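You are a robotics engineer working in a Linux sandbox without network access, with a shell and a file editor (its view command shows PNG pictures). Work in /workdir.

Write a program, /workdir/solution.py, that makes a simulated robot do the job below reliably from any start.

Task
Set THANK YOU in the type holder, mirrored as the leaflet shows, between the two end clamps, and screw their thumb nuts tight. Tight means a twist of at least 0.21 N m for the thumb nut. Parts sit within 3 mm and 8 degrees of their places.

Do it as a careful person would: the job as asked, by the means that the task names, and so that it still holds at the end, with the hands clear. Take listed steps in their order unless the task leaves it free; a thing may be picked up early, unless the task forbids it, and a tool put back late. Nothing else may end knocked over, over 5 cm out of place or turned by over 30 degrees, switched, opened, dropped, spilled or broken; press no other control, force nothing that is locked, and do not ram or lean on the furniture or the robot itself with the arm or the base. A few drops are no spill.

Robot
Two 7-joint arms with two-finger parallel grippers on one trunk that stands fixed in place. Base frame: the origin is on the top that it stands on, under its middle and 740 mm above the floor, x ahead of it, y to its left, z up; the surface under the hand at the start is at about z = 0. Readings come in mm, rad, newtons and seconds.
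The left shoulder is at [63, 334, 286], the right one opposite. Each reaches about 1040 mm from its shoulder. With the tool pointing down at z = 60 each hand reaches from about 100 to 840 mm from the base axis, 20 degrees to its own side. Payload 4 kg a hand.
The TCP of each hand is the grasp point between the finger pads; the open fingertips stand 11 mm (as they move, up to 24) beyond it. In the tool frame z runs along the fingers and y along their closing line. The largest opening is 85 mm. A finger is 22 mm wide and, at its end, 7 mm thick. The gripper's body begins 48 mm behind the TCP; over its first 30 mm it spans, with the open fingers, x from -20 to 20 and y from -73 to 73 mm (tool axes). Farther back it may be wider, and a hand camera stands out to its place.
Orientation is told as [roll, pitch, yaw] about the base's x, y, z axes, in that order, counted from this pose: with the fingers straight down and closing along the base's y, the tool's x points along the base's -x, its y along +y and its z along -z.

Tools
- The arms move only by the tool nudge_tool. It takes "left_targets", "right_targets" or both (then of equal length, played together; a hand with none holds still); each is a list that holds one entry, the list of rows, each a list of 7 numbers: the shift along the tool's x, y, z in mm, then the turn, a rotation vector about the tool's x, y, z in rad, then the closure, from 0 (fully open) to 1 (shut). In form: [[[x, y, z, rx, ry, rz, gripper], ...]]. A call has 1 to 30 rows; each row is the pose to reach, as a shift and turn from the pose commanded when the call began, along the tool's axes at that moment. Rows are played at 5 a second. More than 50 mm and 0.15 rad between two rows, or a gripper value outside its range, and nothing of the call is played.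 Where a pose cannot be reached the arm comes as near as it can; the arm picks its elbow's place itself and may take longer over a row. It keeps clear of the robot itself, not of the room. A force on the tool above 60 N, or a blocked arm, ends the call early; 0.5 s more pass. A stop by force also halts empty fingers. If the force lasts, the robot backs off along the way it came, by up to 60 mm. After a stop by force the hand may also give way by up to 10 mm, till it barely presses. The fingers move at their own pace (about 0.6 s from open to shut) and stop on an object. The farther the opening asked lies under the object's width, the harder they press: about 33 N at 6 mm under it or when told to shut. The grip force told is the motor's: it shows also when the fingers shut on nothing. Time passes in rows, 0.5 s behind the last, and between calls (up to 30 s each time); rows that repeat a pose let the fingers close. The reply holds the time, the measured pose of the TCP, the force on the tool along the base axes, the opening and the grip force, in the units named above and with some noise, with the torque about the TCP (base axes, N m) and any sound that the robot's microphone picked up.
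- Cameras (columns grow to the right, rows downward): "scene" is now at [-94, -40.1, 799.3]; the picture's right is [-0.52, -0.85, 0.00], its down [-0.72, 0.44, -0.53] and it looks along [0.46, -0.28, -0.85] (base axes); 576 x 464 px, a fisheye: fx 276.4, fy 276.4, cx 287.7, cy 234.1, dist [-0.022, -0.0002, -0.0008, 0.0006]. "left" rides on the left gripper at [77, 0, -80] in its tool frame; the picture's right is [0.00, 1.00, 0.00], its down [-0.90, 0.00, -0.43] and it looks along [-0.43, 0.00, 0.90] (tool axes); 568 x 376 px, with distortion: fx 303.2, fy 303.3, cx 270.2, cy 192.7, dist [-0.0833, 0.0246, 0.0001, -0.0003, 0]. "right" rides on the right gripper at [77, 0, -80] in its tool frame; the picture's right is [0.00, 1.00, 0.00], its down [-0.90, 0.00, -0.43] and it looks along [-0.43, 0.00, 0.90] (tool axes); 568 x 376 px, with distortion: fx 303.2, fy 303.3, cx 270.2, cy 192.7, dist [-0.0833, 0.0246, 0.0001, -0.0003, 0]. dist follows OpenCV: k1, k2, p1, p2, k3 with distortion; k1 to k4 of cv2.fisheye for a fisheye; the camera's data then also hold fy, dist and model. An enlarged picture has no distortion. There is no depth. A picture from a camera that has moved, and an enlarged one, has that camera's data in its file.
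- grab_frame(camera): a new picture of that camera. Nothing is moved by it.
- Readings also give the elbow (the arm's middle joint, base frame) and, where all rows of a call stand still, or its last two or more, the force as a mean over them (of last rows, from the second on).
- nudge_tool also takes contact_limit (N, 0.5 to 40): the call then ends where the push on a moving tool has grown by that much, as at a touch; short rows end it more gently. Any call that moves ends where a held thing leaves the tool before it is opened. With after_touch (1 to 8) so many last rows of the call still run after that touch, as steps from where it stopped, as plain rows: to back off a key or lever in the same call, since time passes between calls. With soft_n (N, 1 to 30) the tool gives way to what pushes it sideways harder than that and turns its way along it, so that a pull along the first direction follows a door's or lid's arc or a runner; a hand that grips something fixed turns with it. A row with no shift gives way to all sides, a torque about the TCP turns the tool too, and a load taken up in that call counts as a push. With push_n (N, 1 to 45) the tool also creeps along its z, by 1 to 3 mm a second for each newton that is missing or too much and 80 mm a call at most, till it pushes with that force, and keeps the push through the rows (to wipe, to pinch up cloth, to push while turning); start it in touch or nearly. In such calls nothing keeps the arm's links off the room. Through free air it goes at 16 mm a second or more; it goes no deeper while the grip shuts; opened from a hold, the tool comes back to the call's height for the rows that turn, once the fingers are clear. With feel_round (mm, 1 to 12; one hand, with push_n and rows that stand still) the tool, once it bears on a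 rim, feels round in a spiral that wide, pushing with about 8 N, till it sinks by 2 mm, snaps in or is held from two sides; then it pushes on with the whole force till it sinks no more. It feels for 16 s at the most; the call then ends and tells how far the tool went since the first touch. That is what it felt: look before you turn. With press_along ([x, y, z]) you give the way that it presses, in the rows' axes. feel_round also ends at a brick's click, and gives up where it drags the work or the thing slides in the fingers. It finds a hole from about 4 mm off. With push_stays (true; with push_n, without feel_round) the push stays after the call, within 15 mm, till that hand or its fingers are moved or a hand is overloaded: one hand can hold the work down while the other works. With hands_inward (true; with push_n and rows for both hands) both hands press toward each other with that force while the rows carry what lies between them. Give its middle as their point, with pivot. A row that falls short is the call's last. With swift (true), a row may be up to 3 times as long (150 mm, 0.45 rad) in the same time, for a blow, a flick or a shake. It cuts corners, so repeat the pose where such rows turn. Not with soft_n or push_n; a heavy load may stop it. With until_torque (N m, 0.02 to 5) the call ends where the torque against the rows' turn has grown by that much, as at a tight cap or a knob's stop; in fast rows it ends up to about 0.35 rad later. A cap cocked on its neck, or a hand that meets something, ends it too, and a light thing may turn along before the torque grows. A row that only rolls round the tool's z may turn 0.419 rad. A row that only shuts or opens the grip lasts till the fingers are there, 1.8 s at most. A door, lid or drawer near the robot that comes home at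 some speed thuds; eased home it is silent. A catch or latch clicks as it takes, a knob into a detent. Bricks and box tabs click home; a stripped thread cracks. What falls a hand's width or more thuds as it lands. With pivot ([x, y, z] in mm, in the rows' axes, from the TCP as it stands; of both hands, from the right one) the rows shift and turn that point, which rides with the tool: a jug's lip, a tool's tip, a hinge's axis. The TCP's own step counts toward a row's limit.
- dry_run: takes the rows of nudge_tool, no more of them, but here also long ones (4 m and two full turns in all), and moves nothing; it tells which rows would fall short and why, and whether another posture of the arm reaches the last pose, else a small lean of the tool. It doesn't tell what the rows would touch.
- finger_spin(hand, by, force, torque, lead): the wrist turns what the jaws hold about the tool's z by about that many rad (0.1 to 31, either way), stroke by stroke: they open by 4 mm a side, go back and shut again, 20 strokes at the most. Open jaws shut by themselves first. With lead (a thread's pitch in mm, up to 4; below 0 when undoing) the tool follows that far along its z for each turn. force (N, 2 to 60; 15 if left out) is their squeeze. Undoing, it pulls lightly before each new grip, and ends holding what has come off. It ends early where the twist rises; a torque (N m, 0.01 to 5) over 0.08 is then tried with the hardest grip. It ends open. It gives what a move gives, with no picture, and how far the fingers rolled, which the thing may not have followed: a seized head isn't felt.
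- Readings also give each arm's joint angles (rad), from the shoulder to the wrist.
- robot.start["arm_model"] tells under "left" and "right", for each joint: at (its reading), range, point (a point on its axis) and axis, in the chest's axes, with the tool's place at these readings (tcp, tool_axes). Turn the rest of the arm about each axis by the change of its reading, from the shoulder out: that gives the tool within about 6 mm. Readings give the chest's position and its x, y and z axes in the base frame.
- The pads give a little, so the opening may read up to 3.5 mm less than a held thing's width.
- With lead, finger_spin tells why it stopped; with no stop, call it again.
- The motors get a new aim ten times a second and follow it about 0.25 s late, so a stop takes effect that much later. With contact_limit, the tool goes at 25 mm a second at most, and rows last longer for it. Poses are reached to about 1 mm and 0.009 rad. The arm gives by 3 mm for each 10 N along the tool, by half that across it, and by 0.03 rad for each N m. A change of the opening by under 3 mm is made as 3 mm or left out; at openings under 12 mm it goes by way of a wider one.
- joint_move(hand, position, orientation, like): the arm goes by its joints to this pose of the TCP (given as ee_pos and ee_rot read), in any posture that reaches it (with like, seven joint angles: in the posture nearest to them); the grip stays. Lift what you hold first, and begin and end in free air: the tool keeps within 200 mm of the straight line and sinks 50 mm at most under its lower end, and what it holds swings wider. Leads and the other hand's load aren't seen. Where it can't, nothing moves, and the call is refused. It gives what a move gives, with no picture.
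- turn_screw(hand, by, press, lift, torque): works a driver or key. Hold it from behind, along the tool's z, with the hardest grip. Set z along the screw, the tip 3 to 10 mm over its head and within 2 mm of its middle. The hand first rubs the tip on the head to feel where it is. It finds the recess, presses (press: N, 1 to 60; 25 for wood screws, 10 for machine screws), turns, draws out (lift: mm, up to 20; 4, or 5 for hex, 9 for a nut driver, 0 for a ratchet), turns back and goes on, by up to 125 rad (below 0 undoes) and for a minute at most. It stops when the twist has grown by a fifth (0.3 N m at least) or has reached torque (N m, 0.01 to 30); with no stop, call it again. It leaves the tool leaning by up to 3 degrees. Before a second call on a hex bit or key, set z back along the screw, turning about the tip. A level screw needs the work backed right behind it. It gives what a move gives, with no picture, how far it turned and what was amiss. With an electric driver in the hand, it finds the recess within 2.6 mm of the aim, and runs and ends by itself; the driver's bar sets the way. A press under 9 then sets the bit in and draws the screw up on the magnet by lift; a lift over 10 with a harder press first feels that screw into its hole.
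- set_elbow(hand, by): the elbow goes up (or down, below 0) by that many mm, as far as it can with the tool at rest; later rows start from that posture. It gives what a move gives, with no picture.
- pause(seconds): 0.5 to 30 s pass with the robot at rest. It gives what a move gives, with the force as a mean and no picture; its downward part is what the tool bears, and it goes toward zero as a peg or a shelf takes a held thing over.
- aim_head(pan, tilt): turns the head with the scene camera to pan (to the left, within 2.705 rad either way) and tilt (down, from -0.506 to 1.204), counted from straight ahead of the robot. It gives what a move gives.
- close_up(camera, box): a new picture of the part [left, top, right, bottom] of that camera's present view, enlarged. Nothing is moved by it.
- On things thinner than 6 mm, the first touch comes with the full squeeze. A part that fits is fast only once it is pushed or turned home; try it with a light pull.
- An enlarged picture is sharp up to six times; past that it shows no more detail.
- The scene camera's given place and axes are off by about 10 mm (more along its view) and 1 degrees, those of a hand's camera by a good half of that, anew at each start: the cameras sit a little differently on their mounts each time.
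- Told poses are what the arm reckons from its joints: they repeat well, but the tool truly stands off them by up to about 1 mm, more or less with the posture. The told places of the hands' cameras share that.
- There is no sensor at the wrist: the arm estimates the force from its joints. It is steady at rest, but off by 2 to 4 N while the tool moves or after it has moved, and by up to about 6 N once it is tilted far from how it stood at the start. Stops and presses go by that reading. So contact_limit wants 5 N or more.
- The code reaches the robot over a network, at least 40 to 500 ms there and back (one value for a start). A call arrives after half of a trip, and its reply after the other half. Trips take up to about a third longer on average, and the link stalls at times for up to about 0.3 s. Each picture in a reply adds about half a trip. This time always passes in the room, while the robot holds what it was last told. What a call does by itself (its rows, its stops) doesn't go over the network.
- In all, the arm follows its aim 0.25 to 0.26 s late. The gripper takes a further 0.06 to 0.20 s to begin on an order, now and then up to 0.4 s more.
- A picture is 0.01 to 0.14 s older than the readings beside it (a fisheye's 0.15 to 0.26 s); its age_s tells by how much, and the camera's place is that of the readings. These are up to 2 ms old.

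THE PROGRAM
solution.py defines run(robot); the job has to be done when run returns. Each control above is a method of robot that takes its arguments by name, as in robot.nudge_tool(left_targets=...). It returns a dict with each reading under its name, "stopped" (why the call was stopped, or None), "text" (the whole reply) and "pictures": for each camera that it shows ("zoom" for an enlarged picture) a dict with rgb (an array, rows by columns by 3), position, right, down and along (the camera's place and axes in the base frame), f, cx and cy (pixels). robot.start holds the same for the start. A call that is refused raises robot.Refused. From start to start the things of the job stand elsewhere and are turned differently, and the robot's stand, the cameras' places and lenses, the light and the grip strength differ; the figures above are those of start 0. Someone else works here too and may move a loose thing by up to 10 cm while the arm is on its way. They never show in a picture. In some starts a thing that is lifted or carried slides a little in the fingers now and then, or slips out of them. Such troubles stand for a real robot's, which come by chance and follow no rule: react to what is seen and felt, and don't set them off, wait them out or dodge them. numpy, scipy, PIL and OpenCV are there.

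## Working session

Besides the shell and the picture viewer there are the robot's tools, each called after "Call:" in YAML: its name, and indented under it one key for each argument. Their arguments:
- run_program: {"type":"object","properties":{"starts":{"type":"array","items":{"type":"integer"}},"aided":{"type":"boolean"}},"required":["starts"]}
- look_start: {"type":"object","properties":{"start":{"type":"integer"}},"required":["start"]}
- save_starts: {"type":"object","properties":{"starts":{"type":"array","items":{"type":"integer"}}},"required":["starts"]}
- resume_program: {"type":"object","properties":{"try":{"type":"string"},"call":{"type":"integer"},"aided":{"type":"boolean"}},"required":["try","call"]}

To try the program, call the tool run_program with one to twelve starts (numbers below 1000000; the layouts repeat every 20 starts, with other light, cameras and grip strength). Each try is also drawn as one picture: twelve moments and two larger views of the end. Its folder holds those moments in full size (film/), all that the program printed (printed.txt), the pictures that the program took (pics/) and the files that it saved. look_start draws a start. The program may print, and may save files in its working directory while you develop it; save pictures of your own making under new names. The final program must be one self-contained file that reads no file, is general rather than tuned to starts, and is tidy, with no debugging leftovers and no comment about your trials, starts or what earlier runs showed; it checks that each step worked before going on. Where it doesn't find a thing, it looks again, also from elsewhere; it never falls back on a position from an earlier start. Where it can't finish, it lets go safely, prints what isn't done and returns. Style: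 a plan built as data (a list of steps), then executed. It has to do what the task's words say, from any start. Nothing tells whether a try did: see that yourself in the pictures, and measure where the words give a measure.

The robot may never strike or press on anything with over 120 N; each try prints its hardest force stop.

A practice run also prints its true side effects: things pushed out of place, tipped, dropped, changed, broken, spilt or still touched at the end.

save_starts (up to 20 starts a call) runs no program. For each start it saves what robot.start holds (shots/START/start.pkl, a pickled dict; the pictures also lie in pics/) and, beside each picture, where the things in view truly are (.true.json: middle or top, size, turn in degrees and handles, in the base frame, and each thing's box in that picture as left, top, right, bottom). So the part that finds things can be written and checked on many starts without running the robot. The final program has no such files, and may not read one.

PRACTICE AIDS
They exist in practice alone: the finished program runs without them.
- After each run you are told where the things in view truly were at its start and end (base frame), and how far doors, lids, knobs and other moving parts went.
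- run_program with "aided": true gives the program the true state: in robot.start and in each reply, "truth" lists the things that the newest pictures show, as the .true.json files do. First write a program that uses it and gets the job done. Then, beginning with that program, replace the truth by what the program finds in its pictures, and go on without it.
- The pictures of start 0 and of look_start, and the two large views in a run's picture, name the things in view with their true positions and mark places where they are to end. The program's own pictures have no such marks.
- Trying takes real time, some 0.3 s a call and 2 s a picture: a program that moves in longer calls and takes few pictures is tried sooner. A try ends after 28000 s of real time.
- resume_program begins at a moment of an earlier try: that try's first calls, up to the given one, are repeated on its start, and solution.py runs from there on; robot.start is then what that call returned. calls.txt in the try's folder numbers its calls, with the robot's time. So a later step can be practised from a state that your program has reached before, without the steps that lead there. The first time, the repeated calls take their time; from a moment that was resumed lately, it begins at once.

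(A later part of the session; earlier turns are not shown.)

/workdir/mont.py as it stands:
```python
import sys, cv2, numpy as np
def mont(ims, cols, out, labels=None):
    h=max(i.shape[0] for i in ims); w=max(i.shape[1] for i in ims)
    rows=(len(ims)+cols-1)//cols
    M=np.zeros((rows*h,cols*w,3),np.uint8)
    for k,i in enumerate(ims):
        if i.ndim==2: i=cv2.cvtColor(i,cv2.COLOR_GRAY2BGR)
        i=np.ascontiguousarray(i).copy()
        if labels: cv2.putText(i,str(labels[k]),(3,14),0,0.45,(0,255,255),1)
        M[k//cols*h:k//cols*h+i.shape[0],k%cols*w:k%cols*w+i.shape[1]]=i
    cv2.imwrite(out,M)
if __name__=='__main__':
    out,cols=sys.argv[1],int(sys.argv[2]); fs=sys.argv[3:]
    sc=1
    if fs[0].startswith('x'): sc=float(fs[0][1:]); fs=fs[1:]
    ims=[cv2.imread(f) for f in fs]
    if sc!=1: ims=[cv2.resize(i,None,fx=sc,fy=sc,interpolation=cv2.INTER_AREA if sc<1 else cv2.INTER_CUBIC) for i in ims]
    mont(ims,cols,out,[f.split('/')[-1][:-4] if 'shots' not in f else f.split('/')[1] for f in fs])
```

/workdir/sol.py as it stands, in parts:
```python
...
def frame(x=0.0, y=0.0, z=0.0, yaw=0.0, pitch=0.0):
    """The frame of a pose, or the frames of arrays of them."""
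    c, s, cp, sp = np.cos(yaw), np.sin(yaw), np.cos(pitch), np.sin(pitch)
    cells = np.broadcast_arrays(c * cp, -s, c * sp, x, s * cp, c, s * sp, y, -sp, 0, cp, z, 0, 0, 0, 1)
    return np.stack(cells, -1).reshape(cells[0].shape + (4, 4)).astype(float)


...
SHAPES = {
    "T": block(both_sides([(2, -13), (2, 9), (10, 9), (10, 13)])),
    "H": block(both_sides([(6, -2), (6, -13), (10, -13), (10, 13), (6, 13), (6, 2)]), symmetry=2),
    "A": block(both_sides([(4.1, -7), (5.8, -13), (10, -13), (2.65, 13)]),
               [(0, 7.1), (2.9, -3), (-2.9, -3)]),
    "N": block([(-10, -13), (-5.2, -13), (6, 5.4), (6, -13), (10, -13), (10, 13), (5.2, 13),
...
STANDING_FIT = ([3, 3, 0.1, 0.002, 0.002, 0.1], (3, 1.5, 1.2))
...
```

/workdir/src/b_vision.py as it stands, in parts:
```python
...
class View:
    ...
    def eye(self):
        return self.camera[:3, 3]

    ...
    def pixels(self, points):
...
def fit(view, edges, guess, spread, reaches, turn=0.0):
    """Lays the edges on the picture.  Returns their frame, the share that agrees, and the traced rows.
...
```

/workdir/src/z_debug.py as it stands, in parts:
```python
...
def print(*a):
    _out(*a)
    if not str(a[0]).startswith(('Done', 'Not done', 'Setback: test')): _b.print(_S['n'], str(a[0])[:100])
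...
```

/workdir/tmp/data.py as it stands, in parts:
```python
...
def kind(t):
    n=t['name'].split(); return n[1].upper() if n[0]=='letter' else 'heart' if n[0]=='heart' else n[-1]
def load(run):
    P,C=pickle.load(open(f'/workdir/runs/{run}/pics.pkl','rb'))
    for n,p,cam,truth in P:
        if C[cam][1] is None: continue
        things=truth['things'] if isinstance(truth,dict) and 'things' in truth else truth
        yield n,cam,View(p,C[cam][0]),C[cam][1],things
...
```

```bash
cd /workdir && sed -n 60,90p src/b_vision.py; cat src/z_debug.py; cat build.sh ed.py brief.sh lg.sh; ls; ls tmp | head -80; ls -d */ | head; 
```

```text
def trace(view, edges, place, reach):
    """Looks across each edge point for its step in colour.

    Returns rows of x, y, normal and height of the point, and the ray to the step in the camera's frame.
    """
    xy, normal, weights, height = edges[:, :2], edges[:, 2:4], edges[:, 6:], seen_height(view, edges, place)
    points, across = np.c_[xy, np.nan_to_num(height)], np.c_[normal, np.zeros(len(xy))]
    offsets = np.linspace(-1.3, 1.3, 41) * reach
    spacing = offsets[1] - offsets[0]
    pixel = norm(view.eye - place[:3, 3]) / view.picture["f"]
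    blur = max(spacing, 0.6 * pixel)
    profiles = view.colours(apply(place, points[:, None] + offsets[:, None] * across[:, None]))
    slopes = -gaussian_filter1d(profiles, blur / spacing, axis=1, order=1, mode="nearest") * blur / spacing
    steps = np.where(weights.any(1, keepdims=True), (slopes * weights[:, None]).sum(-1), norm(slopes, axis=-1))
    steps = np.nan_to_num(steps)
    peaks = (steps[:, 1:-1] > steps[:, :-2]) & (steps[:, 1:-1] >= steps[:, 2:])
    best = 1 + (peaks * steps[:, 1:-1] * np.exp(-(offsets[1:-1] / reach) ** 2)).argmax(1)
    before, peak, after = (steps[np.arange(len(best)), best + k] for k in (-1, 0, 1))
    found = (peak > 2) & (peak > before) & (peak >= after) & np.isfinite(height)
    shift = offsets[best] + spacing * (after - before) / np.maximum(2 * (2 * peak - before - after), 1e-6)
    rays = apply(inv(view.camera) @ place, points + shift[:, None] * across)
    return np.c_[xy, normal, height, rays][found]


def misfit(traced, camera, place):
    """How far outside its edge each traced ray meets the thing."""
    local = inv(place) @ camera
    eye, rays = local[:3, 3], traced[:, 5:] @ local[:3, :3].T
    hits = eye[:2] + rays[:, :2] * ((traced[:, 4] - eye[2]) / rays[:, 2])[:, None]
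    return ((hits - traced[:, :2]) * traced[:, 2:4]).sum(1)


# ================================================================ debug wrapper (not part of the final file)
import time as _time, pickle as _pickle, traceback as _tb
np.set_printoptions(suppress=True, linewidth=220, precision=2)
_T0 = _time.time(); _run = run; _S = {'n': 0, 't': 0, 'pics': []}
import builtins as _b
_F = []
def _out(*a):
    if not _F: _F.append(open('log.txt', 'w'))
    _b.print(*a, file=_F[0], flush=True)
def _log(*a): _out(f"[{_S['n']} t{_S['t']:.0f} r{_time.time()-_T0:.0f}]", *a)
def print(*a):
    _out(*a)
    if not str(a[0]).startswith(('Done', 'Not done', 'Setback: test')): _b.print(_S['n'], str(a[0])[:100])
_LIMIT = 1300; _NOSPIN = True; _DROP = 0.6
class _Abort(BaseException): pass
class _Spy:
    def __init__(s, r): s._r = r; s.start = r.start; s.Refused = r.Refused
    def __getattr__(s, name):
        f = getattr(s._r, name)
        def g(**k):
            if _S['t'] > _LIMIT or _S.get('stop'): raise _Abort()
            t = _time.time(); r = f(**k); _S['n'] += 1; _S['t'] = r.get('t', _S['t']); dt = round(_time.time() - t, 1)
            h = k.get('hand') or ('left' if 'left_targets' in k else 'right')
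            if name in ('grab_frame', 'close_up'):
                _S['pics'].append((_S['n'], list(r['pictures'].values())[0], k['camera'], r.get('truth')))
            elif name == 'dry_run':
                if 'fall short' in r['text']: _log('dry', r['text'])
            elif f'{h}_ee_pos' in r:
                rows = k.get(f'{h}_targets', [[]])[0]
                extra = [l for l in r['text'].split('\n') if not l.startswith(('t:', 'left_', 'right_', 'chest', 'head pan', 'left joints allow', 'right joints allow'))]
                _log(name[:5], h[0], len(rows), {a: b for a, b in k.items() if a not in ('hand', 'like', 'position', 'orientation') and 'targets' not in a} or '', r[f'{h}_ee_pos'], r[f'{h}_ee_rot'], 'F', r[f'{h}_force'], 'w', r[f'{h}_width'], 'q', np.array(r[f'{h}_joint angles']), dt, extra or '')
                if 'left the tool' in r['text']:
                    _b.print(_S['n'], 'SLIP', h, r[f'{h}_ee_pos'])
            return r
        return g
def _wrap(owner, name, show):
    f = getattr(owner, name) if not isinstance(owner, dict) else owner[name]
    def g(*a, **k):
        t = _time.process_time(); r = f(*a, **k)
        try:
            m = show(r, *a, **k)
            if m is not None: _log(name, m, f'cpu {_time.process_time()-t:.1f}')
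        except Exception: _tb.print_exc()
        return r
    if isinstance(owner, dict): owner[name] = g
    else: setattr(owner, name, g)
def _p(m): return pose_of(m)[:4]
_wrap(globals(), 'fit', lambda r, view, edges, guess, spread, *a: f"share {r[1]:.2f} n {len(r[2])} d {untwist(inv(guess) @ r[0])*[1,1,1,57.3,57.3,57.3]} at {_p(r[0])}")
_wrap(globals(), 'calibrate', lambda r, *a: f"mount {untwist(r[0])*[1,1,1,57.3,57.3,57.3]} holder {_p(r[1])*[1,1,1,57.3]} err {r[2]:.2f}")
_wrap(globals(), 'find_leaflet', lambda r, v, h: f"{_p(inv(h) @ r[0])} {r[1]:.2f}")
_wrap(globals(), 'find_wall', lambda r, v, h: f"{_p(inv(h) @ r[0])} {r[1]:.2f}")
_seen = set()
def _notice(r, room, view, base, screens=None):
    new = [p for p in room.loose if id(p) not in _seen]; _seen.update(map(id, new)); _keep.extend(new)
    return ' '.join(f"{p.kind}{np.round(_p(p.place)[[0,1,3]]*[1,1,57.3]).astype(int).tolist()}" for p in new) + ' | ' + ' '.join(sorted(p.kind for p in room.loose)) + f' unseen {room.unseen.sum()}'
_keep = []
_wrap(Room, 'notice', _notice)
_wrap(Room, 'plan', lambda r, room, step: f"{step}: " + (f"{r[0].arm.name} {'final' if r[2] else 'RELOC'} pick {r[0].pose(r[0].part.place)} put {r[0].pose(r[1])}" if r else 'NONE'))
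_wrap(Job, 'lower', lambda r, job, goal, *o: f"{o} -> {r:.1f}" + (f" part {untwist(inv(goal) @ job.hold.arm.hand @ inv(job.hold.grip))*[1,1,1,57.3,57.3,57.3]}"))
_wrap(Job, '__init__', lambda r, job, robot: _S.update(job=job))
_wrap(globals(), 'locate', lambda r, views, kind, point, *a: f"{kind} {len(views)} views seed {point} -> {r[0].middle} z-axis {r[0].place[:3,2]} x-axis {r[0].place[:3,0]} filled {r[1]:.2f} truth {_near(r[0].middle)}")
_wrap(globals(), 'blobs', lambda r, *a: f"{len(r)} {np.round(r[:5,:2]).tolist()}")
def _near(p):
    T = _S['pics'][-1][3]; T = T['things'] if isinstance(T, dict) else T
    if not T: return None
    t = min(T, key=lambda t: norm(np.array(t['centre']) - p)); return t['name'], t['centre'], t['yaw'], t.get('tilt')
_search = Job.search
def _search2(job, kind, count):
    _log('SEARCH', kind, count)
    return _search(job, kind, count)
Job.search = _search2
_examine = Job.examine
def _examine2(job, kind, point):
    _log('EXAMINE', kind, point); _S['exams'] = _S.get('exams', 0) + 1
    if _S['exams'] > 16: raise _Abort()
    return _examine(job, kind, point)
Job.examine = _examine2
if _NOSPIN:
    _sighting = Job.sighting
    Arm.spin = lambda arm: True
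    Job.sighting = lambda job, view, kind, goal: _sighting(job, view, kind, goal @ frame(z=7.5 * (kind == 'nut')))
if _DROP:
    PLAN = PLAN[:5] + PLAN[-2:]
    _follow = Job.follow
    def _follow2(job, arm, path):
        if 'dice' not in _S: _S['dice'] = np.random.default_rng(int(abs(job.robot.start['left_ee_pos'][0]) * 10)); _S['dropped'] = set()
        key = len(job.room.placed)
        if job.hold and job.hold.arm is arm and key not in _S['dropped'] and len(path) > 2:
            _S['dropped'].add(key)
            if _S['dice'].random() < _DROP:
                k = int(_S['dice'].integers(max(2, len(path) // 2), len(path) + 1)); c = max(0, k - 5)
                if c: _follow(job, arm, path[:c])
                rows = arm.rows(path[c:k])
                for row in rows[-3:]: row[6] = 0.4
                arm.nudge(rows); arm.set_opening(0)
                _b.print(_S['n'], 'TESTDROP', job.hold.part.kind, apply(inv(job.room.holder), arm.pose[:3]).round()); _log('TESTDROP')
                raise Setback('test')
        return _follow(job, arm, path)
    Job.follow = _follow2
def run(robot):
    try: _run(_Spy(robot))
    except _Abort: _log('ABORTED')
    except Exception: _tb.print_exc()
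    finally:
        j = _S.get('job'); _pickle.dump((_S['pics'], {**{a.name: (a.mount, a.holder) for a in j.arms}, 'scene': (j.scene_mount, j.room.holder)}), open('pics.pkl', 'wb')); _log('end'); _b.print('end', _S['n'], _S['t'])
#!/bin/sh
cd /workdir
cat src/[a-e]_*.py > solution.py
cp solution.py sol.py
if [ "$1" = dbg ]; then cat src/z_debug.py >> solution.py; fi
def sub(f,a,b):
    f='/workdir/src/'+f; s=open(f).read(); assert s.count(a)==1,(f,a,s.count(a)); open(f,'w').write(s.replace(a,b))
#!/bin/sh
# brief.sh RUNDIR : setbacks etc.
f=$1/log.txt; [ -f $f ] || f=$1/printed.txt
grep -E "Setback|SEARCH|EXAMINE|locate|TESTDROP|Giving|RELOC|dry |stopped|NONE|Traceback|Error|ABORT|joint|feel_round|Not done|Nothing|left out" $f | grep -v "torque asked" | cut -c1-${2:-170} | uniq
#!/bin/sh
# lg.sh RUN FROM TO [WIDTH]
awk -v a=$2 -v b=$3 '/^\[/{n=substr($1,2)+0} {if(n>=a&&n<=b)print}' /workdir/runs/$1/log.txt | sed -E 's/ q \[[^]]*\]//; s/ cpu [0-9.]+//; s/ t[0-9]+ r[0-9]+\]/]/; s/ +/ /g' | cut -c1-${4:-170}
brief.sh
build.sh
dbg.py
ed.py
explib.py
lg.sh
mont.py
pics
pv.py
runs
shots
sol.py
solution.py
src
start0
tmp
vis.py
a.png
ag_11.pkl
ag_4.pkl
b.png
ba0.npy
ba0.py
ba1.npy
ba1.py
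ba2.npy
ba2.py
ba3.py
ba4.py
ba5.py
col.py
col2.py
col3.py
cols.pkl
data.py
ev.py
hits.pkl
holders.pkl
kin.py
lay.py
lay2.py
m.png
o1
o2
p1.txt
p2.txt
post.py
px.pkl
scene_mounts.pkl
src_018
t1.py
t_ag.py
t_ag2.py
t_ag3.py
t_ag4.py
t_cal.py
t_cal2.py
t_cam.py
t_det.py
t_hand.py
t_hand2.py
t_job.py
t_nut.py
t_plan.py
t_plan2.py
t_pole.py
t_px.py
t_right.py
t_scene.py
t_sw.py
t_tab.py
v1.py
v2.py
v3.py
v4.py
pics/
runs/
shots/
src/
start0/
tmp/
```

```bash
cd /workdir; ls runs | tr '\n' ' '; echo; for d in runs/*; do case $d in runs/019*) continue;; esac; grep -H "left the tool" $d/log.txt $d/printed.txt 2>/dev/null | sed -E 's/ q \[[^]]*\]//' | cut -c1-220; done
```

```text
002_start1 003_start1 004_start1 005_start1 006_start1 007_start1 008_start1 009_start1 010_start1 011_start1 012_start1 013_start1 014_start1 015_start1 016_start1 016_start3 017_start0 017_start16 017_start19 017_start2 017_start5 017_start8 018_start10 018_start11 018_start12 018_start13 018_start14 018_start16 018_start17 018_start18 018_start4 018_start6 018_start7 018_start9 019_start20 019_start21 019_start22 019_start23 019_start24 019_start25 019_start26 019_start27 019_start28 019_start29 019_start30 019_start31 
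runs/017_start19/printed.txt:[100 t211 r328] nudge l 7  [226.5, -211.4, 91.7] [-0.007, 0.009, -1.843] F [0.5, 0.1, 0.9] w 0.0 3.3 ['stopped in row 5 (left hand): the held thing left the tool; the commanded pose is now th
runs/017_start19/printed.txt:Setback: the left arm was stopped on its way: stopped in row 5 (left hand): the held thing left the tool; the commanded pose is now the measured one.
runs/017_start19/printed.txt:[382 t718 r1096] nudge r 18  [431.1, -463.1, 115.9] [-0.005, 0.047, 0.942] F [-1.2, 1.6, 0.6] w 0.0 2.4 ['stopped in row 4 (right hand): the held thing left the tool; the commanded pose is no
runs/017_start19/printed.txt:Setback: the right arm was stopped on its way: stopped in row 4 (right hand): the held thing left the tool; the commanded pose is now the measured one.
runs/017_start2/printed.txt:[118 t260 r418] nudge r 4  [324.0, -251.2, 91.8] [0.004, 0.002, 1.569] F [-0.5, 0.1, -0.9] w 0.0 3.9 ['stopped in row 4 (right hand): the held thing left the tool; the commanded pose is now th
runs/017_start2/printed.txt:Setback: the right arm was stopped on its way: stopped in row 4 (right hand): the held thing left the tool; the commanded pose is now the measured one.
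runs/018_start13/log.txt:[330 t504 r908] nudge r 2  [736.7, -470.0, 92.6] [-0.002, 0.0, -0.79] F [-1.1, -0.5, 0.1] w 0.0 1.2 ['stopped in row 2 (right hand): the held thing left the tool; the commanded pose is now the me
runs/018_start13/log.txt:Setback: the right arm did not get through: stopped in row 2 (right hand): the held thing left the tool; the commanded pose is now the measured one.
runs/018_start13/log.txt:[360 t550 r973] nudge r 2  [785.2, -382.9, 92.4] [0.0, -0.103, -0.784] F [0.2, 0.9, 0.9] w 0.0 1.2 ['stopped in row 2 (right hand): the held thing left the tool; the commanded pose is now the mea
runs/018_start13/log.txt:Setback: the right arm did not get through: stopped in row 2 (right hand): the held thing left the tool; the commanded pose is now the measured one.
runs/018_start13/log.txt:[382 t582 r1018] nudge r 3  [681.9, -354.9, 92.2] [-0.004, -0.204, -0.585] F [0.0, -0.4, 1.4] w 0.0 1.3 ['stopped in row 3 (right hand): the held thing left the tool; the commanded pose is now th
runs/018_start13/log.txt:Setback: the right arm was stopped on its way: stopped in row 3 (right hand): the held thing left the tool; the commanded pose is now the measured one.
runs/018_start4/log.txt:[173 t256 r607] nudge r 8  [519.1, -422.9, 91.5] [-0.002, 0.009, 1.737] F [1.1, -2.1, 0.5] w 0.0 1.3 ['stopped in row 4 (right hand): the held thing left the tool; the commanded pose is now the me
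runs/018_start4/log.txt:Setback: the right arm was stopped on its way: stopped in row 4 (right hand): the held thing left the tool; the commanded pose is now the measured one.
```

```bash
cd /workdir && cat tmp/t_nut.py tmp/data.py pv.py; export OMP_NUM_THREADS=1; time python3 tmp/t_nut.py 2>&1 | tail -60
```

```text
import sys; sys.path.insert(0,'/workdir/tmp')
from data import *
UP=SHAPES['nut'].edges
DOWN=np.vstack([edge_points(NUT,10,np.nan,ANY,3),edge_points(BOSS,14,np.nan,ANY,3),edge_points([arc(0,0,4.3,360,0,37)],14,14,ANY,3)])
R=[];A=[]
for s in (22,23,26,27,28,29):
    for n,cam,v,H,T in load(f'019_start{s}'):
        if cam=='scene': continue
        for t in T:
            if kind(t)=='nut' and t['tilt'] in (0,180) and t['centre'][2]<21:
                c=np.array(t['centre'],float); x,y=v.pixels(c); d=norm(v.eye-c)
                if 30<x<540 and 30<y<215 and d<330:
                    F=frame(c[0]+.7,c[1]-.7,c[2]-7+H[2,3]); sl=np.degrees(np.arccos((v.eye[2]-c[2])/d))
                    R.append((t['tilt'],sl,d,fit(v,UP,F,*STANDING_FIT)[1],fit(v,DOWN,F,*STANDING_FIT)[1],agreement(v,Part('nut',F)),s,n))
R=np.array(R)
for tl in (0,180):
    for lo,hi in ((0,20),(20,33),(33,60)):
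        r=R[(R[:,0]==tl)&(R[:,1]>=lo)&(R[:,1]<hi)]
        if len(r): print(tl,lo,hi,len(r),'up',np.percentile(r[:,3],[0,10,50,90,100]),'down',np.percentile(r[:,4],[0,10,50,90,100]),'diff',np.percentile(r[:,3]-r[:,4],[0,10,90,100]),'ag',np.percentile(r[:,5],[0,10,50]))
D=pickle.load(open('/workdir/tmp/hits.pkl','rb')); out=[]
for s in (4,9,13,16,18):
    for n,cam,v,H,T in load(f'018_start{s}'):
        out+=[(SHAPES[d['kind']].material,d['true'] and d['d']<8,agreement(v,Part(d['kind'],d['F']))) for d in D if d['s']==s and d['n']==n]
for m in ('wood','brass'):
    for tr in (1,0): print(m,tr,np.percentile([a for mm,t,a in out if mm==m and t==tr],[0,1,5,25,50,75,95,100]))
import sys,pickle,glob; sys.path.insert(0,'/workdir')
from sol import *
import sol
np.set_printoptions(suppress=True,linewidth=200,precision=2)
def kind(t):
    n=t['name'].split(); return n[1].upper() if n[0]=='letter' else 'heart' if n[0]=='heart' else n[-1]
def load(run):
    P,C=pickle.load(open(f'/workdir/runs/{run}/pics.pkl','rb'))
    for n,p,cam,truth in P:
        if C[cam][1] is None: continue
        things=truth['things'] if isinstance(truth,dict) and 'things' in truth else truth
        yield n,cam,View(p,C[cam][0]),C[cam][1],things
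if __name__=='__main__':
    for n,cam,v,H,T in load('018_start4'):
        if n in (3,175,176): print(n,cam,v.rgb.shape,T)
"""pv.py COLS RUN:n,n,n RUN:n ... -> tmp/m.png"""
import sys,pickle; sys.path.insert(0,'/workdir')
import numpy as np, cv2
from mont import mont
ims=[];lab=[]
for a in sys.argv[2:]:
    run,ns=a.split(':'); P=pickle.load(open(f'/workdir/runs/{run}/pics.pkl','rb')); P=P[0] if isinstance(P,tuple) else P
    for n in ns.split(','):
        p=min(P,key=lambda p:abs(p[0]-int(n))); im=p[1]['rgb'][...,::-1]
        if im.shape[1]>600: im=cv2.resize(im,None,fx=568/im.shape[1],fy=568/im.shape[1],interpolation=cv2.INTER_AREA)
        ims.append(im[:376]); lab.append(f'{run} {p[0]}')
mont(ims,int(sys.argv[1]),'/workdir/tmp/m.png',lab)
0 0 20 4 up [0.93 0.94 0.99 1.   1.  ] down [0.79 0.79 0.81 0.83 0.83] diff [0.14 0.15 0.19 0.2 ] ag [0.67 0.69 0.72]
0 20 33 60 up [0.9  0.94 1.   1.   1.  ] down [0.64 0.74 0.82 0.87 0.88] diff [0.09 0.13 0.21 0.32] ag [-0.32  0.6   0.72]
0 33 60 8 up [0.96 0.98 0.99 1.   1.  ] down [0.57 0.58 0.63 0.67 0.68] diff [0.32 0.33 0.4  0.41] ag [0.15 0.2  0.68]
180 0 20 5 up [0.6  0.62 0.96 0.99 1.  ] down [0.74 0.75 0.88 0.91 0.92] diff [-0.22 -0.19  0.17  0.23] ag [0.16 0.31 0.66]
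180 20 33 49 up [0.35 0.57 0.83 0.99 1.  ] down [0.52 0.74 0.83 0.9  0.97] diff [-0.45 -0.21  0.15  0.16] ag [-0.15 -0.09  0.58]
180 33 60 3 up [0.08 0.11 0.22 0.58 0.67] down [0.53 0.56 0.68 0.76 0.78] diff [-0.7  -0.65  0.02  0.14] ag [0.26 0.29 0.42]
wood 1 [-0.47  0.25  0.46  0.59  0.67  0.74  0.84  0.88]
wood 0 [-1.   -1.   -1.   -0.85 -0.43 -0.38  0.09  0.38]
brass 1 [0.37 0.48 0.54 0.64 0.7  0.74 0.77 0.82]
brass 0 [-0.67 -0.67 -0.59 -0.09  0.08  0.24  0.64  0.66]
real	0m24.073s
user	0m22.392s
sys	0m0.985s
```

```bash
cd /workdir && export OMP_NUM_THREADS=1; cat > tmp/t_nut2.py <<'E'
import sys; sys.path.insert(0,'/workdir/tmp')
from data import *
from mont import mont
UP=SHAPES['nut'].edges
ims=[];lab=[]
for s in (22,23,26,27,28,29):
    for n,cam,v,H,T in load(f'019_start{s}'):
        if cam=='scene': continue
        for t in T:
            if kind(t)=='nut' and t['tilt'] in (180,) and t['centre'][2]<21:
                c=np.array(t['centre'],float); x,y=v.pixels(c); d=norm(v.eye-c)
                if 40<x<528 and 40<y<215 and d<330:
                    F=frame(c[0]+.7,c[1]-.7,c[2]-7+H[2,3]); sl=np.degrees(np.arccos((v.eye[2]-c[2])/d))
                    sh=fit(v,UP,F,*STANDING_FIT)[1]
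                    im=v.rgb[int(y)-40:int(y)+40,int(x)-40:int(x)+40,::-1].astype(np.uint8)
                    ims.append(cv2.resize(im,None,fx=2,fy=2,interpolation=cv2.INTER_CUBIC)); lab.append(f'{s}:{n} {sl:.0f} {d:.0f} {sh:.2f}')
print(len(ims))
mont(ims[:40],8,'/workdir/tmp/m.png',lab[:40])
E
python3 tmp/t_nut2.py
```

```text
59
```

View /workdir/tmp/m.png

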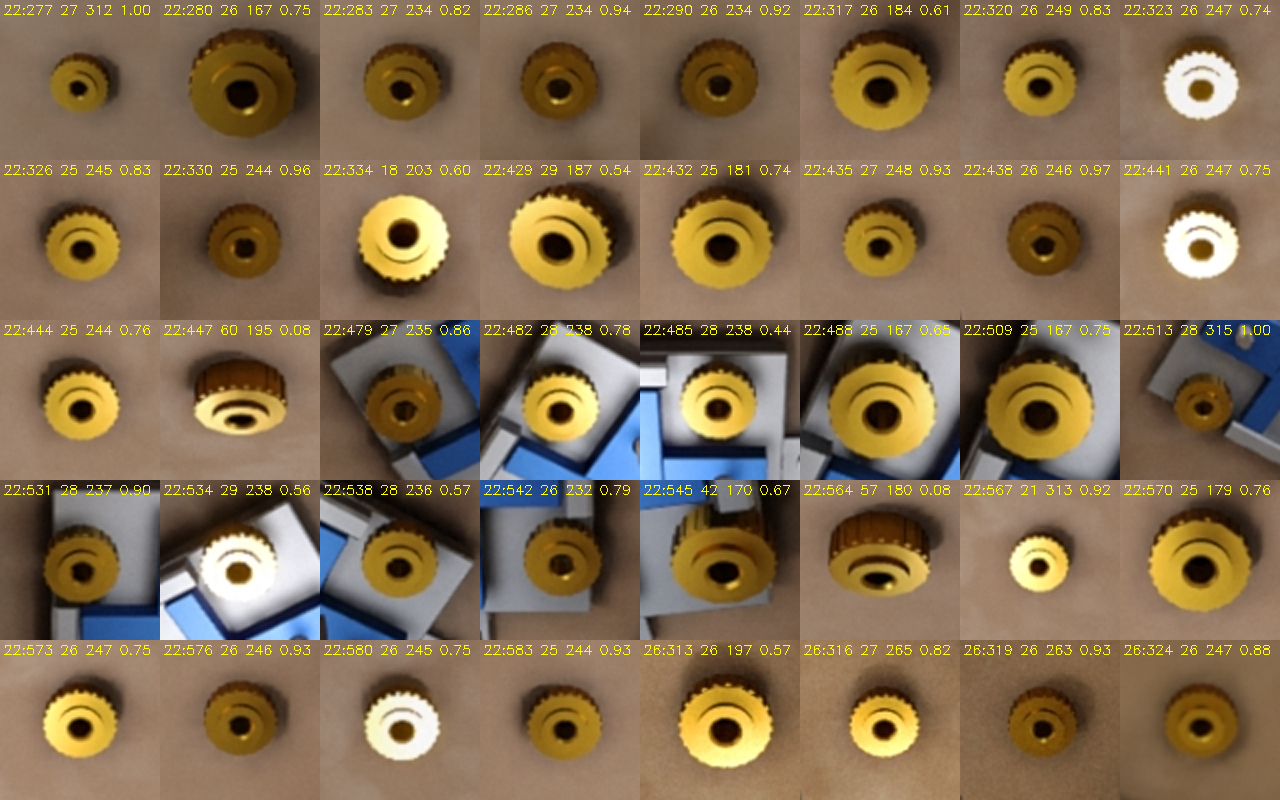

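```bash
cd /workdir && export OMP_NUM_THREADS=1; cat > tmp/t_u.py <<'E'
import sys; sys.path.insert(0,'/workdir/tmp')
from data import *
last=None
for n,cam,v,H,T in load('019_start22'):
    for t in T:
        if kind(t)=='U':
            s=(np.round(t['centre']).tolist(),t['tilt'])
            if s!=last: print(n,cam,s)
            last=s; ln=n
print(ln)
print([t['name'] for t in next(iter(load('019_start22')))[4]])
E
python3 tmp/t_u.py; ./brief.sh runs/019_start22 150 | head -70; python3 -c "
import pickle;s=pickle.load(open('shots/0/start.pkl','rb'));print(s['arm_model']['left']['range'])"
```

```text
3 scene ([330.0, -494.0, 14.0], 0)
121 right ([353.0, -521.0, 12.0], 90)
583
['letter t block', 'letter h block', 'letter a block', 'letter n block', 'letter k block', 'heart block', 'letter y block', 'letter o block', 'letter u block', 'heart block', 'end clamp', 'end clamp', 'thumb nut', 'thumb nut', 'leaflet']
[76 t134 r318] TESTDROP
Setback: test.
[77 t135 r319] SEARCH clamp 2
[80 t137 r334] plan hang the clamp at x -100, y 0: right RELOC pick [328.67 106.29  20.87   5.97   0.  ] put [250.62 139.42  21.     5.96   0.  ] cpu 
[106 t185 r408] plan hang the clamp at x 100, y 0: right RELOC pick [ 239.31 -469.46   22.09    2.51   -0.2 ] put [ 373.77 -402.     22.02    2.82   -
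[109 t192 r424] plan hang the clamp at x 100, y 0: right RELOC pick [ 246.59 -506.53   26.78    2.2    -0.1 ] put [ 373.82 -393.08   26.78    1.77   -
[117 t208 r447] TESTDROP
Setback: test.
[118 t209 r448] SEARCH clamp 1
[134 t232 r496] plan set the K at x -49, y 28: left RELOC pick [ 117.73 -251.01   28.97    3.3    -0.1 ] put [ 136.1  -150.11   29.05    2.82   -0.1 ]
[190 t325 r651] TESTDROP
Setback: test.
[191 t326 r652] SEARCH A 1
[194 t328 r671] EXAMINE A [ 284.89 -161.3    13.98]
[208 t358 r770] locate A 4 views seed [ 296.62 -162.69   14.02] -> [ 300.54 -169.85   30.17] z-axis [ 0.53  0.01 -0.85] x-axis [ 0.02 -1.   -0.  ] fil
[208 t358 r775] plan set the A at x -0, y 28: right RELOC pick [ 298.41 -169.9    50.36    3.16   -0.1 ] put [250.21  90.59  25.32   2.82   0.91] cpu 
[221 t395 r826] plan set the A at x -0, y 28: right RELOC pick [277.67  81.35  32.05   2.82  -0.7 ] put [239.01  94.38  25.43   2.82   0.87] cpu 1.8
Setback: the right arm cannot go the way that was planned.
[273 t476 r959] nudge r 2  [363.1, 101.7, 92.6] [0.0, 0.0, -1.569] F [0.0, -0.2, 0.6] w 0.0 q [ 0.81  0.75 -0.24  1.5   0.21  0.91  0.45] 1.7 ['stoppe
Setback: the right arm did not get through: stopped in row 2 (right hand): the held thing left the tool; the commanded pose is now the measured one.
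[274 t477 r960] SEARCH nut 2
[280 t484 r978] EXAMINE nut [310.93 110.3    7.32]
[298 t514 r1052] locate nut 4 views seed [311.78 111.71  14.18] -> [310.9  107.17   7.  ] z-axis [ 0. -0. -1.] x-axis [-0.99 -0.16 -0.  ] filled 0.77 
[308 t542 r1088] TESTDROP
Setback: test.
[309 t544 r1089] SEARCH nut 2
[317 t559 r1115] EXAMINE nut [142.36 -87.86   7.  ]
[330 t577 r1153] locate nut 4 views seed [137.86 -89.36  14.  ] -> [139.89 -89.53   7.  ] z-axis [ 0. -0. -1.] x-axis [-0.8  0.6 -0. ] filled 0.71 tru
[330 t577 r1168] plan screw the nut at x -100, y 0: left RELOC pick [154.88 -87.42  27.57   0.14   0.7 ] put [183.67 -38.34  34.99   0.72  -0.87] cpu 
Setback: the fingers did not shut on the nut.
[339 t608 r1213] plan screw the nut at x -100, y 0: left RELOC pick [154.88 -87.42  27.57   0.14   0.7 ] put [183.67 -38.34  34.99   0.72  -0.87] cpu 
[345 t622 r1230] EXAMINE nut [128.87 -94.86   7.  ]
[364 t658 r1296] locate nut 3 views seed [125.86 -89.37  14.  ] -> [129.16 -92.39   9.9 ] z-axis [-0.19 -0.09 -0.98] x-axis [ 0.93 -0.34 -0.15] filled
[364 t658 r1307] plan screw the nut at x -100, y 0: right RELOC pick [319.52 100.93  27.57   2.52  -0.7 ] put [301.07  93.6   30.75   2.82   0.87] cpu
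[381 t691 r1352] nudge r 14 {'contact_limit': 14} [232.0, 117.4, 92.5] [0.005, 0.869, 2.817] F [-0.7, -1.3, 2.2] w 0.0 q [ 1.79  0.92  0.21  1.57  0.6
[382 t693 r1357] plan screw the nut at x -100, y 0: left RELOC pick [123.06 -95.34  26.31   3.59   0.5 ] put [  79.58 -144.36   29.83    3.87   -0.86]
[409 t742 r1434] plan screw the nut at x -100, y 0: left RELOC pick [  68.64 -154.03   33.75    3.87   -0.  ] put [188.59 -33.98  33.86   3.87  -0.  ]
[426 t774 r1481] plan screw the nut at x 100, y 0: left RELOC pick [320.55  87.05  39.52   4.39  -0.  ] put [308.11  76.38  27.91   3.86   0.79] cpu 2
[432 t782 r1494] EXAMINE nut [268.28 113.2    7.17]
[444 t798 r1526] locate nut 4 views seed [266.78 108.69  14.17] -> [265.24 111.1    7.  ] z-axis [ 0. -0. -1.] x-axis [ 0.57 -0.82  0.  ] filled 0.73 
[444 t798 r1530] plan screw the nut at x 100, y 0: left RELOC pick [271.29 102.35  27.57   2.18  -0.7 ] put [ 311.28 -376.     24.48    1.77    0.87] 
[455 t826 r1561] TESTDROP
Setback: test.
[456 t827 r1562] SEARCH nut 1
[463 t838 r1581] plan screw the nut at x 100, y 0: NONE cpu 1.8
[463 t838 r1581] EXAMINE nut [338.83 -16.77   7.1 ]
Setback: there is no way to take the nut.
[466 t845 r1592] SEARCH nut 1
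[473 t845 r1619] EXAMINE nut [ 368.51 -252.78   13.83]
[485 t883 r1662] locate nut 4 views seed [ 362.93 -248.27   13.94] -> [ 361.61 -248.04   20.76] z-axis [-0.34  0.74 -0.58] x-axis [-0.47 -0.67 -0.58] 
[485 t883 r1664] plan screw the nut at x 100, y 0: left RELOC pick [ 361.61 -248.04   47.27    2.      0.  ] put [195.52 -97.55  41.42   1.77  -0.62] 
Setback: the fingers did not shut on the nut.
[492 t900 r1683] plan screw the nut at x 100, y 0: left RELOC pick [ 361.61 -248.04   47.27    2.      0.  ] put [195.52 -97.55  41.42   1.77  -0.62] 
Setback: the fingers did not shut on the nut.
[499 t910 r1694] plan screw the nut at x 100, y 0: left RELOC pick [ 361.61 -248.04   47.27    2.      0.  ] put [195.52 -97.55  41.42   1.77  -0.62] 
[504 t917 r1701] nudge l 1  [361.7, -248.7, 50.3] [0.0, 0.005, 2.002] F [-0.7, 1.1, 0.1] w 0.0 q [ 1.03  1.06 -0.15  0.95  0.14  1.13 -0.02] 2.0 ['sto
Setback: the fingers did not shut on the nut.
[506 t919 r1705] plan screw the nut at x 100, y 0: left RELOC pick [ 361.61 -248.04   47.27    2.      0.  ] put [195.52 -97.55  41.42   1.77  -0.62] 
[509 t921 r1709] SEARCH nut 1
[513 t927 r1721] plan screw the nut at x 100, y 0: left RELOC pick [332.33  -7.51  36.     1.57   0.5 ] put [ 131.64 -138.31   35.86    1.77    0.5 ] 
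[517 t940 r1733] SEARCH nut 1
[528 t945 r1769] EXAMINE nut [ 374.51 -252.78   13.83]
[542 t982 r1818] locate nut 4 views seed [ 368.93 -251.27   13.94] -> [ 367.94 -245.61   21.73] z-axis [ 0.07  0.41 -0.91] x-axis [-0.8  -0.52 -0.3 ] 
[542 t982 r1819] plan screw the nut at x 100, y 0: left RELOC pick [ 368.33 -243.19   37.94    4.55   -0.3 ] put [188.81 -33.79  28.85   3.87   0.84] 
Setback: the left arm cannot go the way that was planned.
[561 t1021 r1885] plan screw the nut at x 100, y 0: left RELOC pick [272.62 107.34  35.53   3.87  -0.7 ] put [302.13  80.4   25.31   3.87   0.87] cpu 
[564 t1025 r1893] SEARCH nut 1
[570 t1036 r1910] EXAMINE nut [271.78 118.2    7.18]
[583 t1057 r1945] locate nut 4 views seed [269.78 111.69  14.17] -> [269.66 117.17   7.  ] z-axis [-0. -0. -1.] x-axis [ 1.  -0.1  0. ] filled 0.72 tr
Giving up: all attempts to screw the nut at x 100, y 0 have failed.
[[-3.05433, 3.05433], [-2.19911, 2.19911], [-3.05433, 3.05433], [0.03491, 2.53073], [-3.05433, 3.05433], [-2.04204, 2.04204], [-3.05433, 3.05433]]
```

```bash
cd /workdir && grep -h " locate " runs/019*/log.txt | sed -E 's/ t[0-9]+ r[0-9]+\]/]/; s/seed \[[^]]*\] //; s/x-axis \[[^]]*\] //; s/ cpu.*//; s/ +/ /g; s/locate //; s/views //' | cut -c1-170; ./lg.sh 019_start22 116 118 150
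```

```text
[92] clamp 3 -> [ 420.38 -162.68 27.82] z-axis [-0. -0. 1.] filled 0.91 truth ('end clamp', [425.0, -172.0, 28.0], 104.0, 4)
[193] A 4 -> [ 592.34 -258.18 14.3 ] z-axis [ 0. -0. -1.] filled 0.90 truth ('letter a block', [591.0, -258.0, 12.0], -103.0, 90)
[197] A 3 -> [ 289.85 -239.43 32.93] z-axis [ 0.18 -0.52 0.83] filled 0.30 truth ('letter a block', [289.0, -239.0, 32.0], -159.0, 34)
[248] A 4 -> [ 516.5 -148.55 60.56] z-axis [-0.7 -0.72 -0. ] filled 0.62 truth ('leaflet', [560.0, -77.0, 133.0], -88.0, 0)
[208] A 4 -> [ 300.54 -169.85 30.17] z-axis [ 0.53 0.01 -0.85] filled 0.81 truth ('letter a block', [301.0, -171.0, 31.0], -89.0, 147)
[298] nut 4 -> [310.9 107.17 7. ] z-axis [ 0. -0. -1.] filled 0.77 truth ('thumb nut', [311.0, 108.0, 7.0], 24.0, 180)
[330] nut 4 -> [139.89 -89.53 7. ] z-axis [ 0. -0. -1.] filled 0.71 truth ('thumb nut', [140.0, -90.0, 7.0], -154.0, 180)
[364] nut 3 -> [129.16 -92.39 9.9 ] z-axis [-0.19 -0.09 -0.98] filled 0.77 truth None
[444] nut 4 -> [265.24 111.1 7. ] z-axis [ 0. -0. -1.] filled 0.73 truth ('thumb nut', [265.0, 110.0, 7.0], 28.0, 180)
[485] nut 4 -> [ 361.61 -248.04 20.76] z-axis [-0.34 0.74 -0.58] filled 0.45 truth ('thumb nut', [362.0, -248.0, 19.0], 26.0, 180)
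[542] nut 4 -> [ 367.94 -245.61 21.73] z-axis [ 0.07 0.41 -0.91] filled 0.55 truth ('thumb nut', [368.0, -247.0, 19.0], 25.0, 180)
[583] nut 4 -> [269.66 117.17 7. ] z-axis [-0. -0. -1.] filled 0.72 truth ('thumb nut', [270.0, 116.0, 7.0], -23.0, 180)
[240] nut 4 -> [458.64 419.66 10.5 ] z-axis [-0.24 0.1 -0.97] filled 0.80 truth ('thumb nut', [457.0, 421.0, 7.0], 78.0, 0)
[254] nut 4 -> [457.8 420.52 10.71] z-axis [ 0.07 -0.29 -0.95] filled 0.78 truth ('thumb nut', [457.0, 421.0, 7.0], 78.0, 0)
[266] nut 4 -> [458.47 420.09 10.48] z-axis [-0.19 -0.17 -0.97] filled 0.79 truth ('thumb nut', [457.0, 421.0, 7.0], 78.0, 0)
[278] nut 4 -> [457.85 420.34 10.48] z-axis [ 0.17 -0.23 -0.96] filled 0.78 truth ('thumb nut', [457.0, 421.0, 7.0], 78.0, 0)
[290] nut 4 -> [458.2 420.5 10.9] z-axis [-0.02 -0.31 -0.95] filled 0.76 truth ('thumb nut', [457.0, 421.0, 7.0], 78.0, 0)
[302] nut 4 -> [458.08 420.37 10.52] z-axis [ 0.05 -0.26 -0.96] filled 0.64 truth ('thumb nut', [457.0, 421.0, 7.0], 78.0, 0)
[316] nut 4 -> [457.91 419.51 10.76] z-axis [ 0.07 0.3 -0.95] filled 0.78 truth ('thumb nut', [457.0, 421.0, 7.0], 78.0, 0)
[330] nut 4 -> [458.25 420.48 10.12] z-axis [-0.11 -0.21 -0.97] filled 0.78 truth ('thumb nut', [457.0, 421.0, 7.0], 78.0, 0)
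[344] nut 4 -> [457.86 419.57 11.03] z-axis [ 0.08 0.31 -0.95] filled 0.78 truth ('thumb nut', [457.0, 421.0, 7.0], 78.0, 0)
[356] nut 4 -> [458.04 419.45 10.54] z-axis [-0.02 0.28 -0.96] filled 0.79 truth ('thumb nut', [457.0, 421.0, 7.0], 78.0, 0)
[368] nut 4 -> [458.28 419.45 11.15] z-axis [ 0.02 0.31 -0.95] filled 0.80 truth ('thumb nut', [457.0, 421.0, 7.0], 78.0, 0)
[144] K 4 -> [340.17 124.07 29.21] z-axis [ 0.77 -0.48 0.42] filled 0.76 truth ('letter k block', [342.0, 124.0, 29.0], 148.0, 62)
[209] N 4 -> [473.52 187.68 12. ] z-axis [0.98 0.2 0. ] filled 0.84 truth ('letter n block', [475.0, 188.0, 12.0], 16.0, 90)
[97] clamp 4 -> [303.81 -96.73 21.58] z-axis [-0.22 0.07 0.97] filled 0.92 truth ('end clamp', [314.0, -99.0, 24.0], 162.0, 14)
[256] A 4 -> [406.53 -31.5 16. ] z-axis [-1. -0.09 0. ] filled 0.88 truth ('letter a block', [406.0, -31.0, 16.0], 95.0, 90)
[329] nut 4 -> [ 517.53 -171.23 7. ] z-axis [-0. 0. -1.] filled 0.81 truth ('thumb nut', [517.0, -171.0, 7.0], 57.0, 180)
[378] nut 4 -> [ 521.69 -159.21 7. ] z-axis [-0. 0. -1.] filled 0.80 truth None
[423] nut 4 -> [ 509.53 -223.09 7. ] z-axis [-0. 0. -1.] filled 0.79 truth ('thumb nut', [508.0, -222.0, 7.0], -63.0, 180)
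[140] K 4 -> [437.7 135.47 14.3 ] z-axis [ 0. 0. -1.] filled 0.93 truth ('letter k block', [438.0, 136.0, 14.0], 22.0, 180)
[241] N 4 -> [438.44 341.74 24.28] z-axis [-0.2 -0.98 -0. ] filled 0.80 truth ('letter n block', [439.0, 340.0, 24.0], -30.0, 90)
[259] N 4 -> [439.07 341.54 24.58] z-axis [-0.21 -0.98 0. ] filled 0.86 truth ('letter n block', [439.0, 340.0, 24.0], -30.0, 90)
[320] A 4 -> [319.5 48.65 12. ] z-axis [-0.98 -0.21 0. ] filled 0.91 truth ('letter a block', [320.0, 49.0, 12.0], 6.0, 90)
[397] nut 4 -> [163.94 0.59 7. ] z-axis [-0. 0. -1.] filled 0.75 truth ('thumb nut', [164.0, 1.0, 7.0], -73.0, 180)
[224] nut 3 -> [-41.89 292.62 10.57] z-axis [-0.25 -0.1 -0.96] filled 0.73 truth ('thumb nut', [-41.0, 292.0, 7.0], 153.0, 180)
[83] clamp 4 -> [ 297.86 -170.51 27.16] z-axis [0. 0. 1.] filled 0.96 truth ('end clamp', [298.0, -181.0, 27.0], 90.0, 0)
[187] N 4 -> [288.47 34.78 12. ] z-axis [ 0.78 -0.63 0. ] filled 0.88 truth ('letter n block', [288.0, 35.0, 12.0], 135.0, 90)
[279] A 4 -> [ 406.68 -236.29 37.4 ] z-axis [ 0. -0. 1.] filled 0.48 truth ('letter a block', [405.0, -237.0, 36.0], 2.0, 0)
[366] nut 4 -> [ 577.29 -352.71 9.2 ] z-axis [ 0.05 -0.15 -0.99] filled 0.74 truth ('thumb nut', [577.0, -353.0, 7.0], 129.0, 180)
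[402] nut 4 -> [ 491.29 -496.07 14. ] z-axis [-0.11 -0.99 0. ] filled 0.73 truth ('thumb nut', [491.0, -497.0, 14.0], -96.0, 90)
[151] clamp 4 -> [ 331.03 -269.59 27.42] z-axis [-0. -0. 1.] filled 0.96 truth ('end clamp', [338.0, -263.0, 27.0], -132.0, 0)
[116] nudge r 4 [375.0, -399.2, 91.6] [0.005, -0.101, 1.768] F [0.6, 0.5, -0.1] w 51.6 2.8 
[117] nudge r 1 [375.0, -399.0, 91.5] [0.003, -0.103, 1.768] F [0.3, 0.4, 0.0] w 0.0 2.9 
[117] TESTDROP
Setback: test.
[118] nudge r 1 [375.0, -399.0, 91.5] [0.003, -0.103, 1.768] F [0.4, 0.5, 0.0] w 36.0 1.2 
[118] SEARCH clamp 1
```

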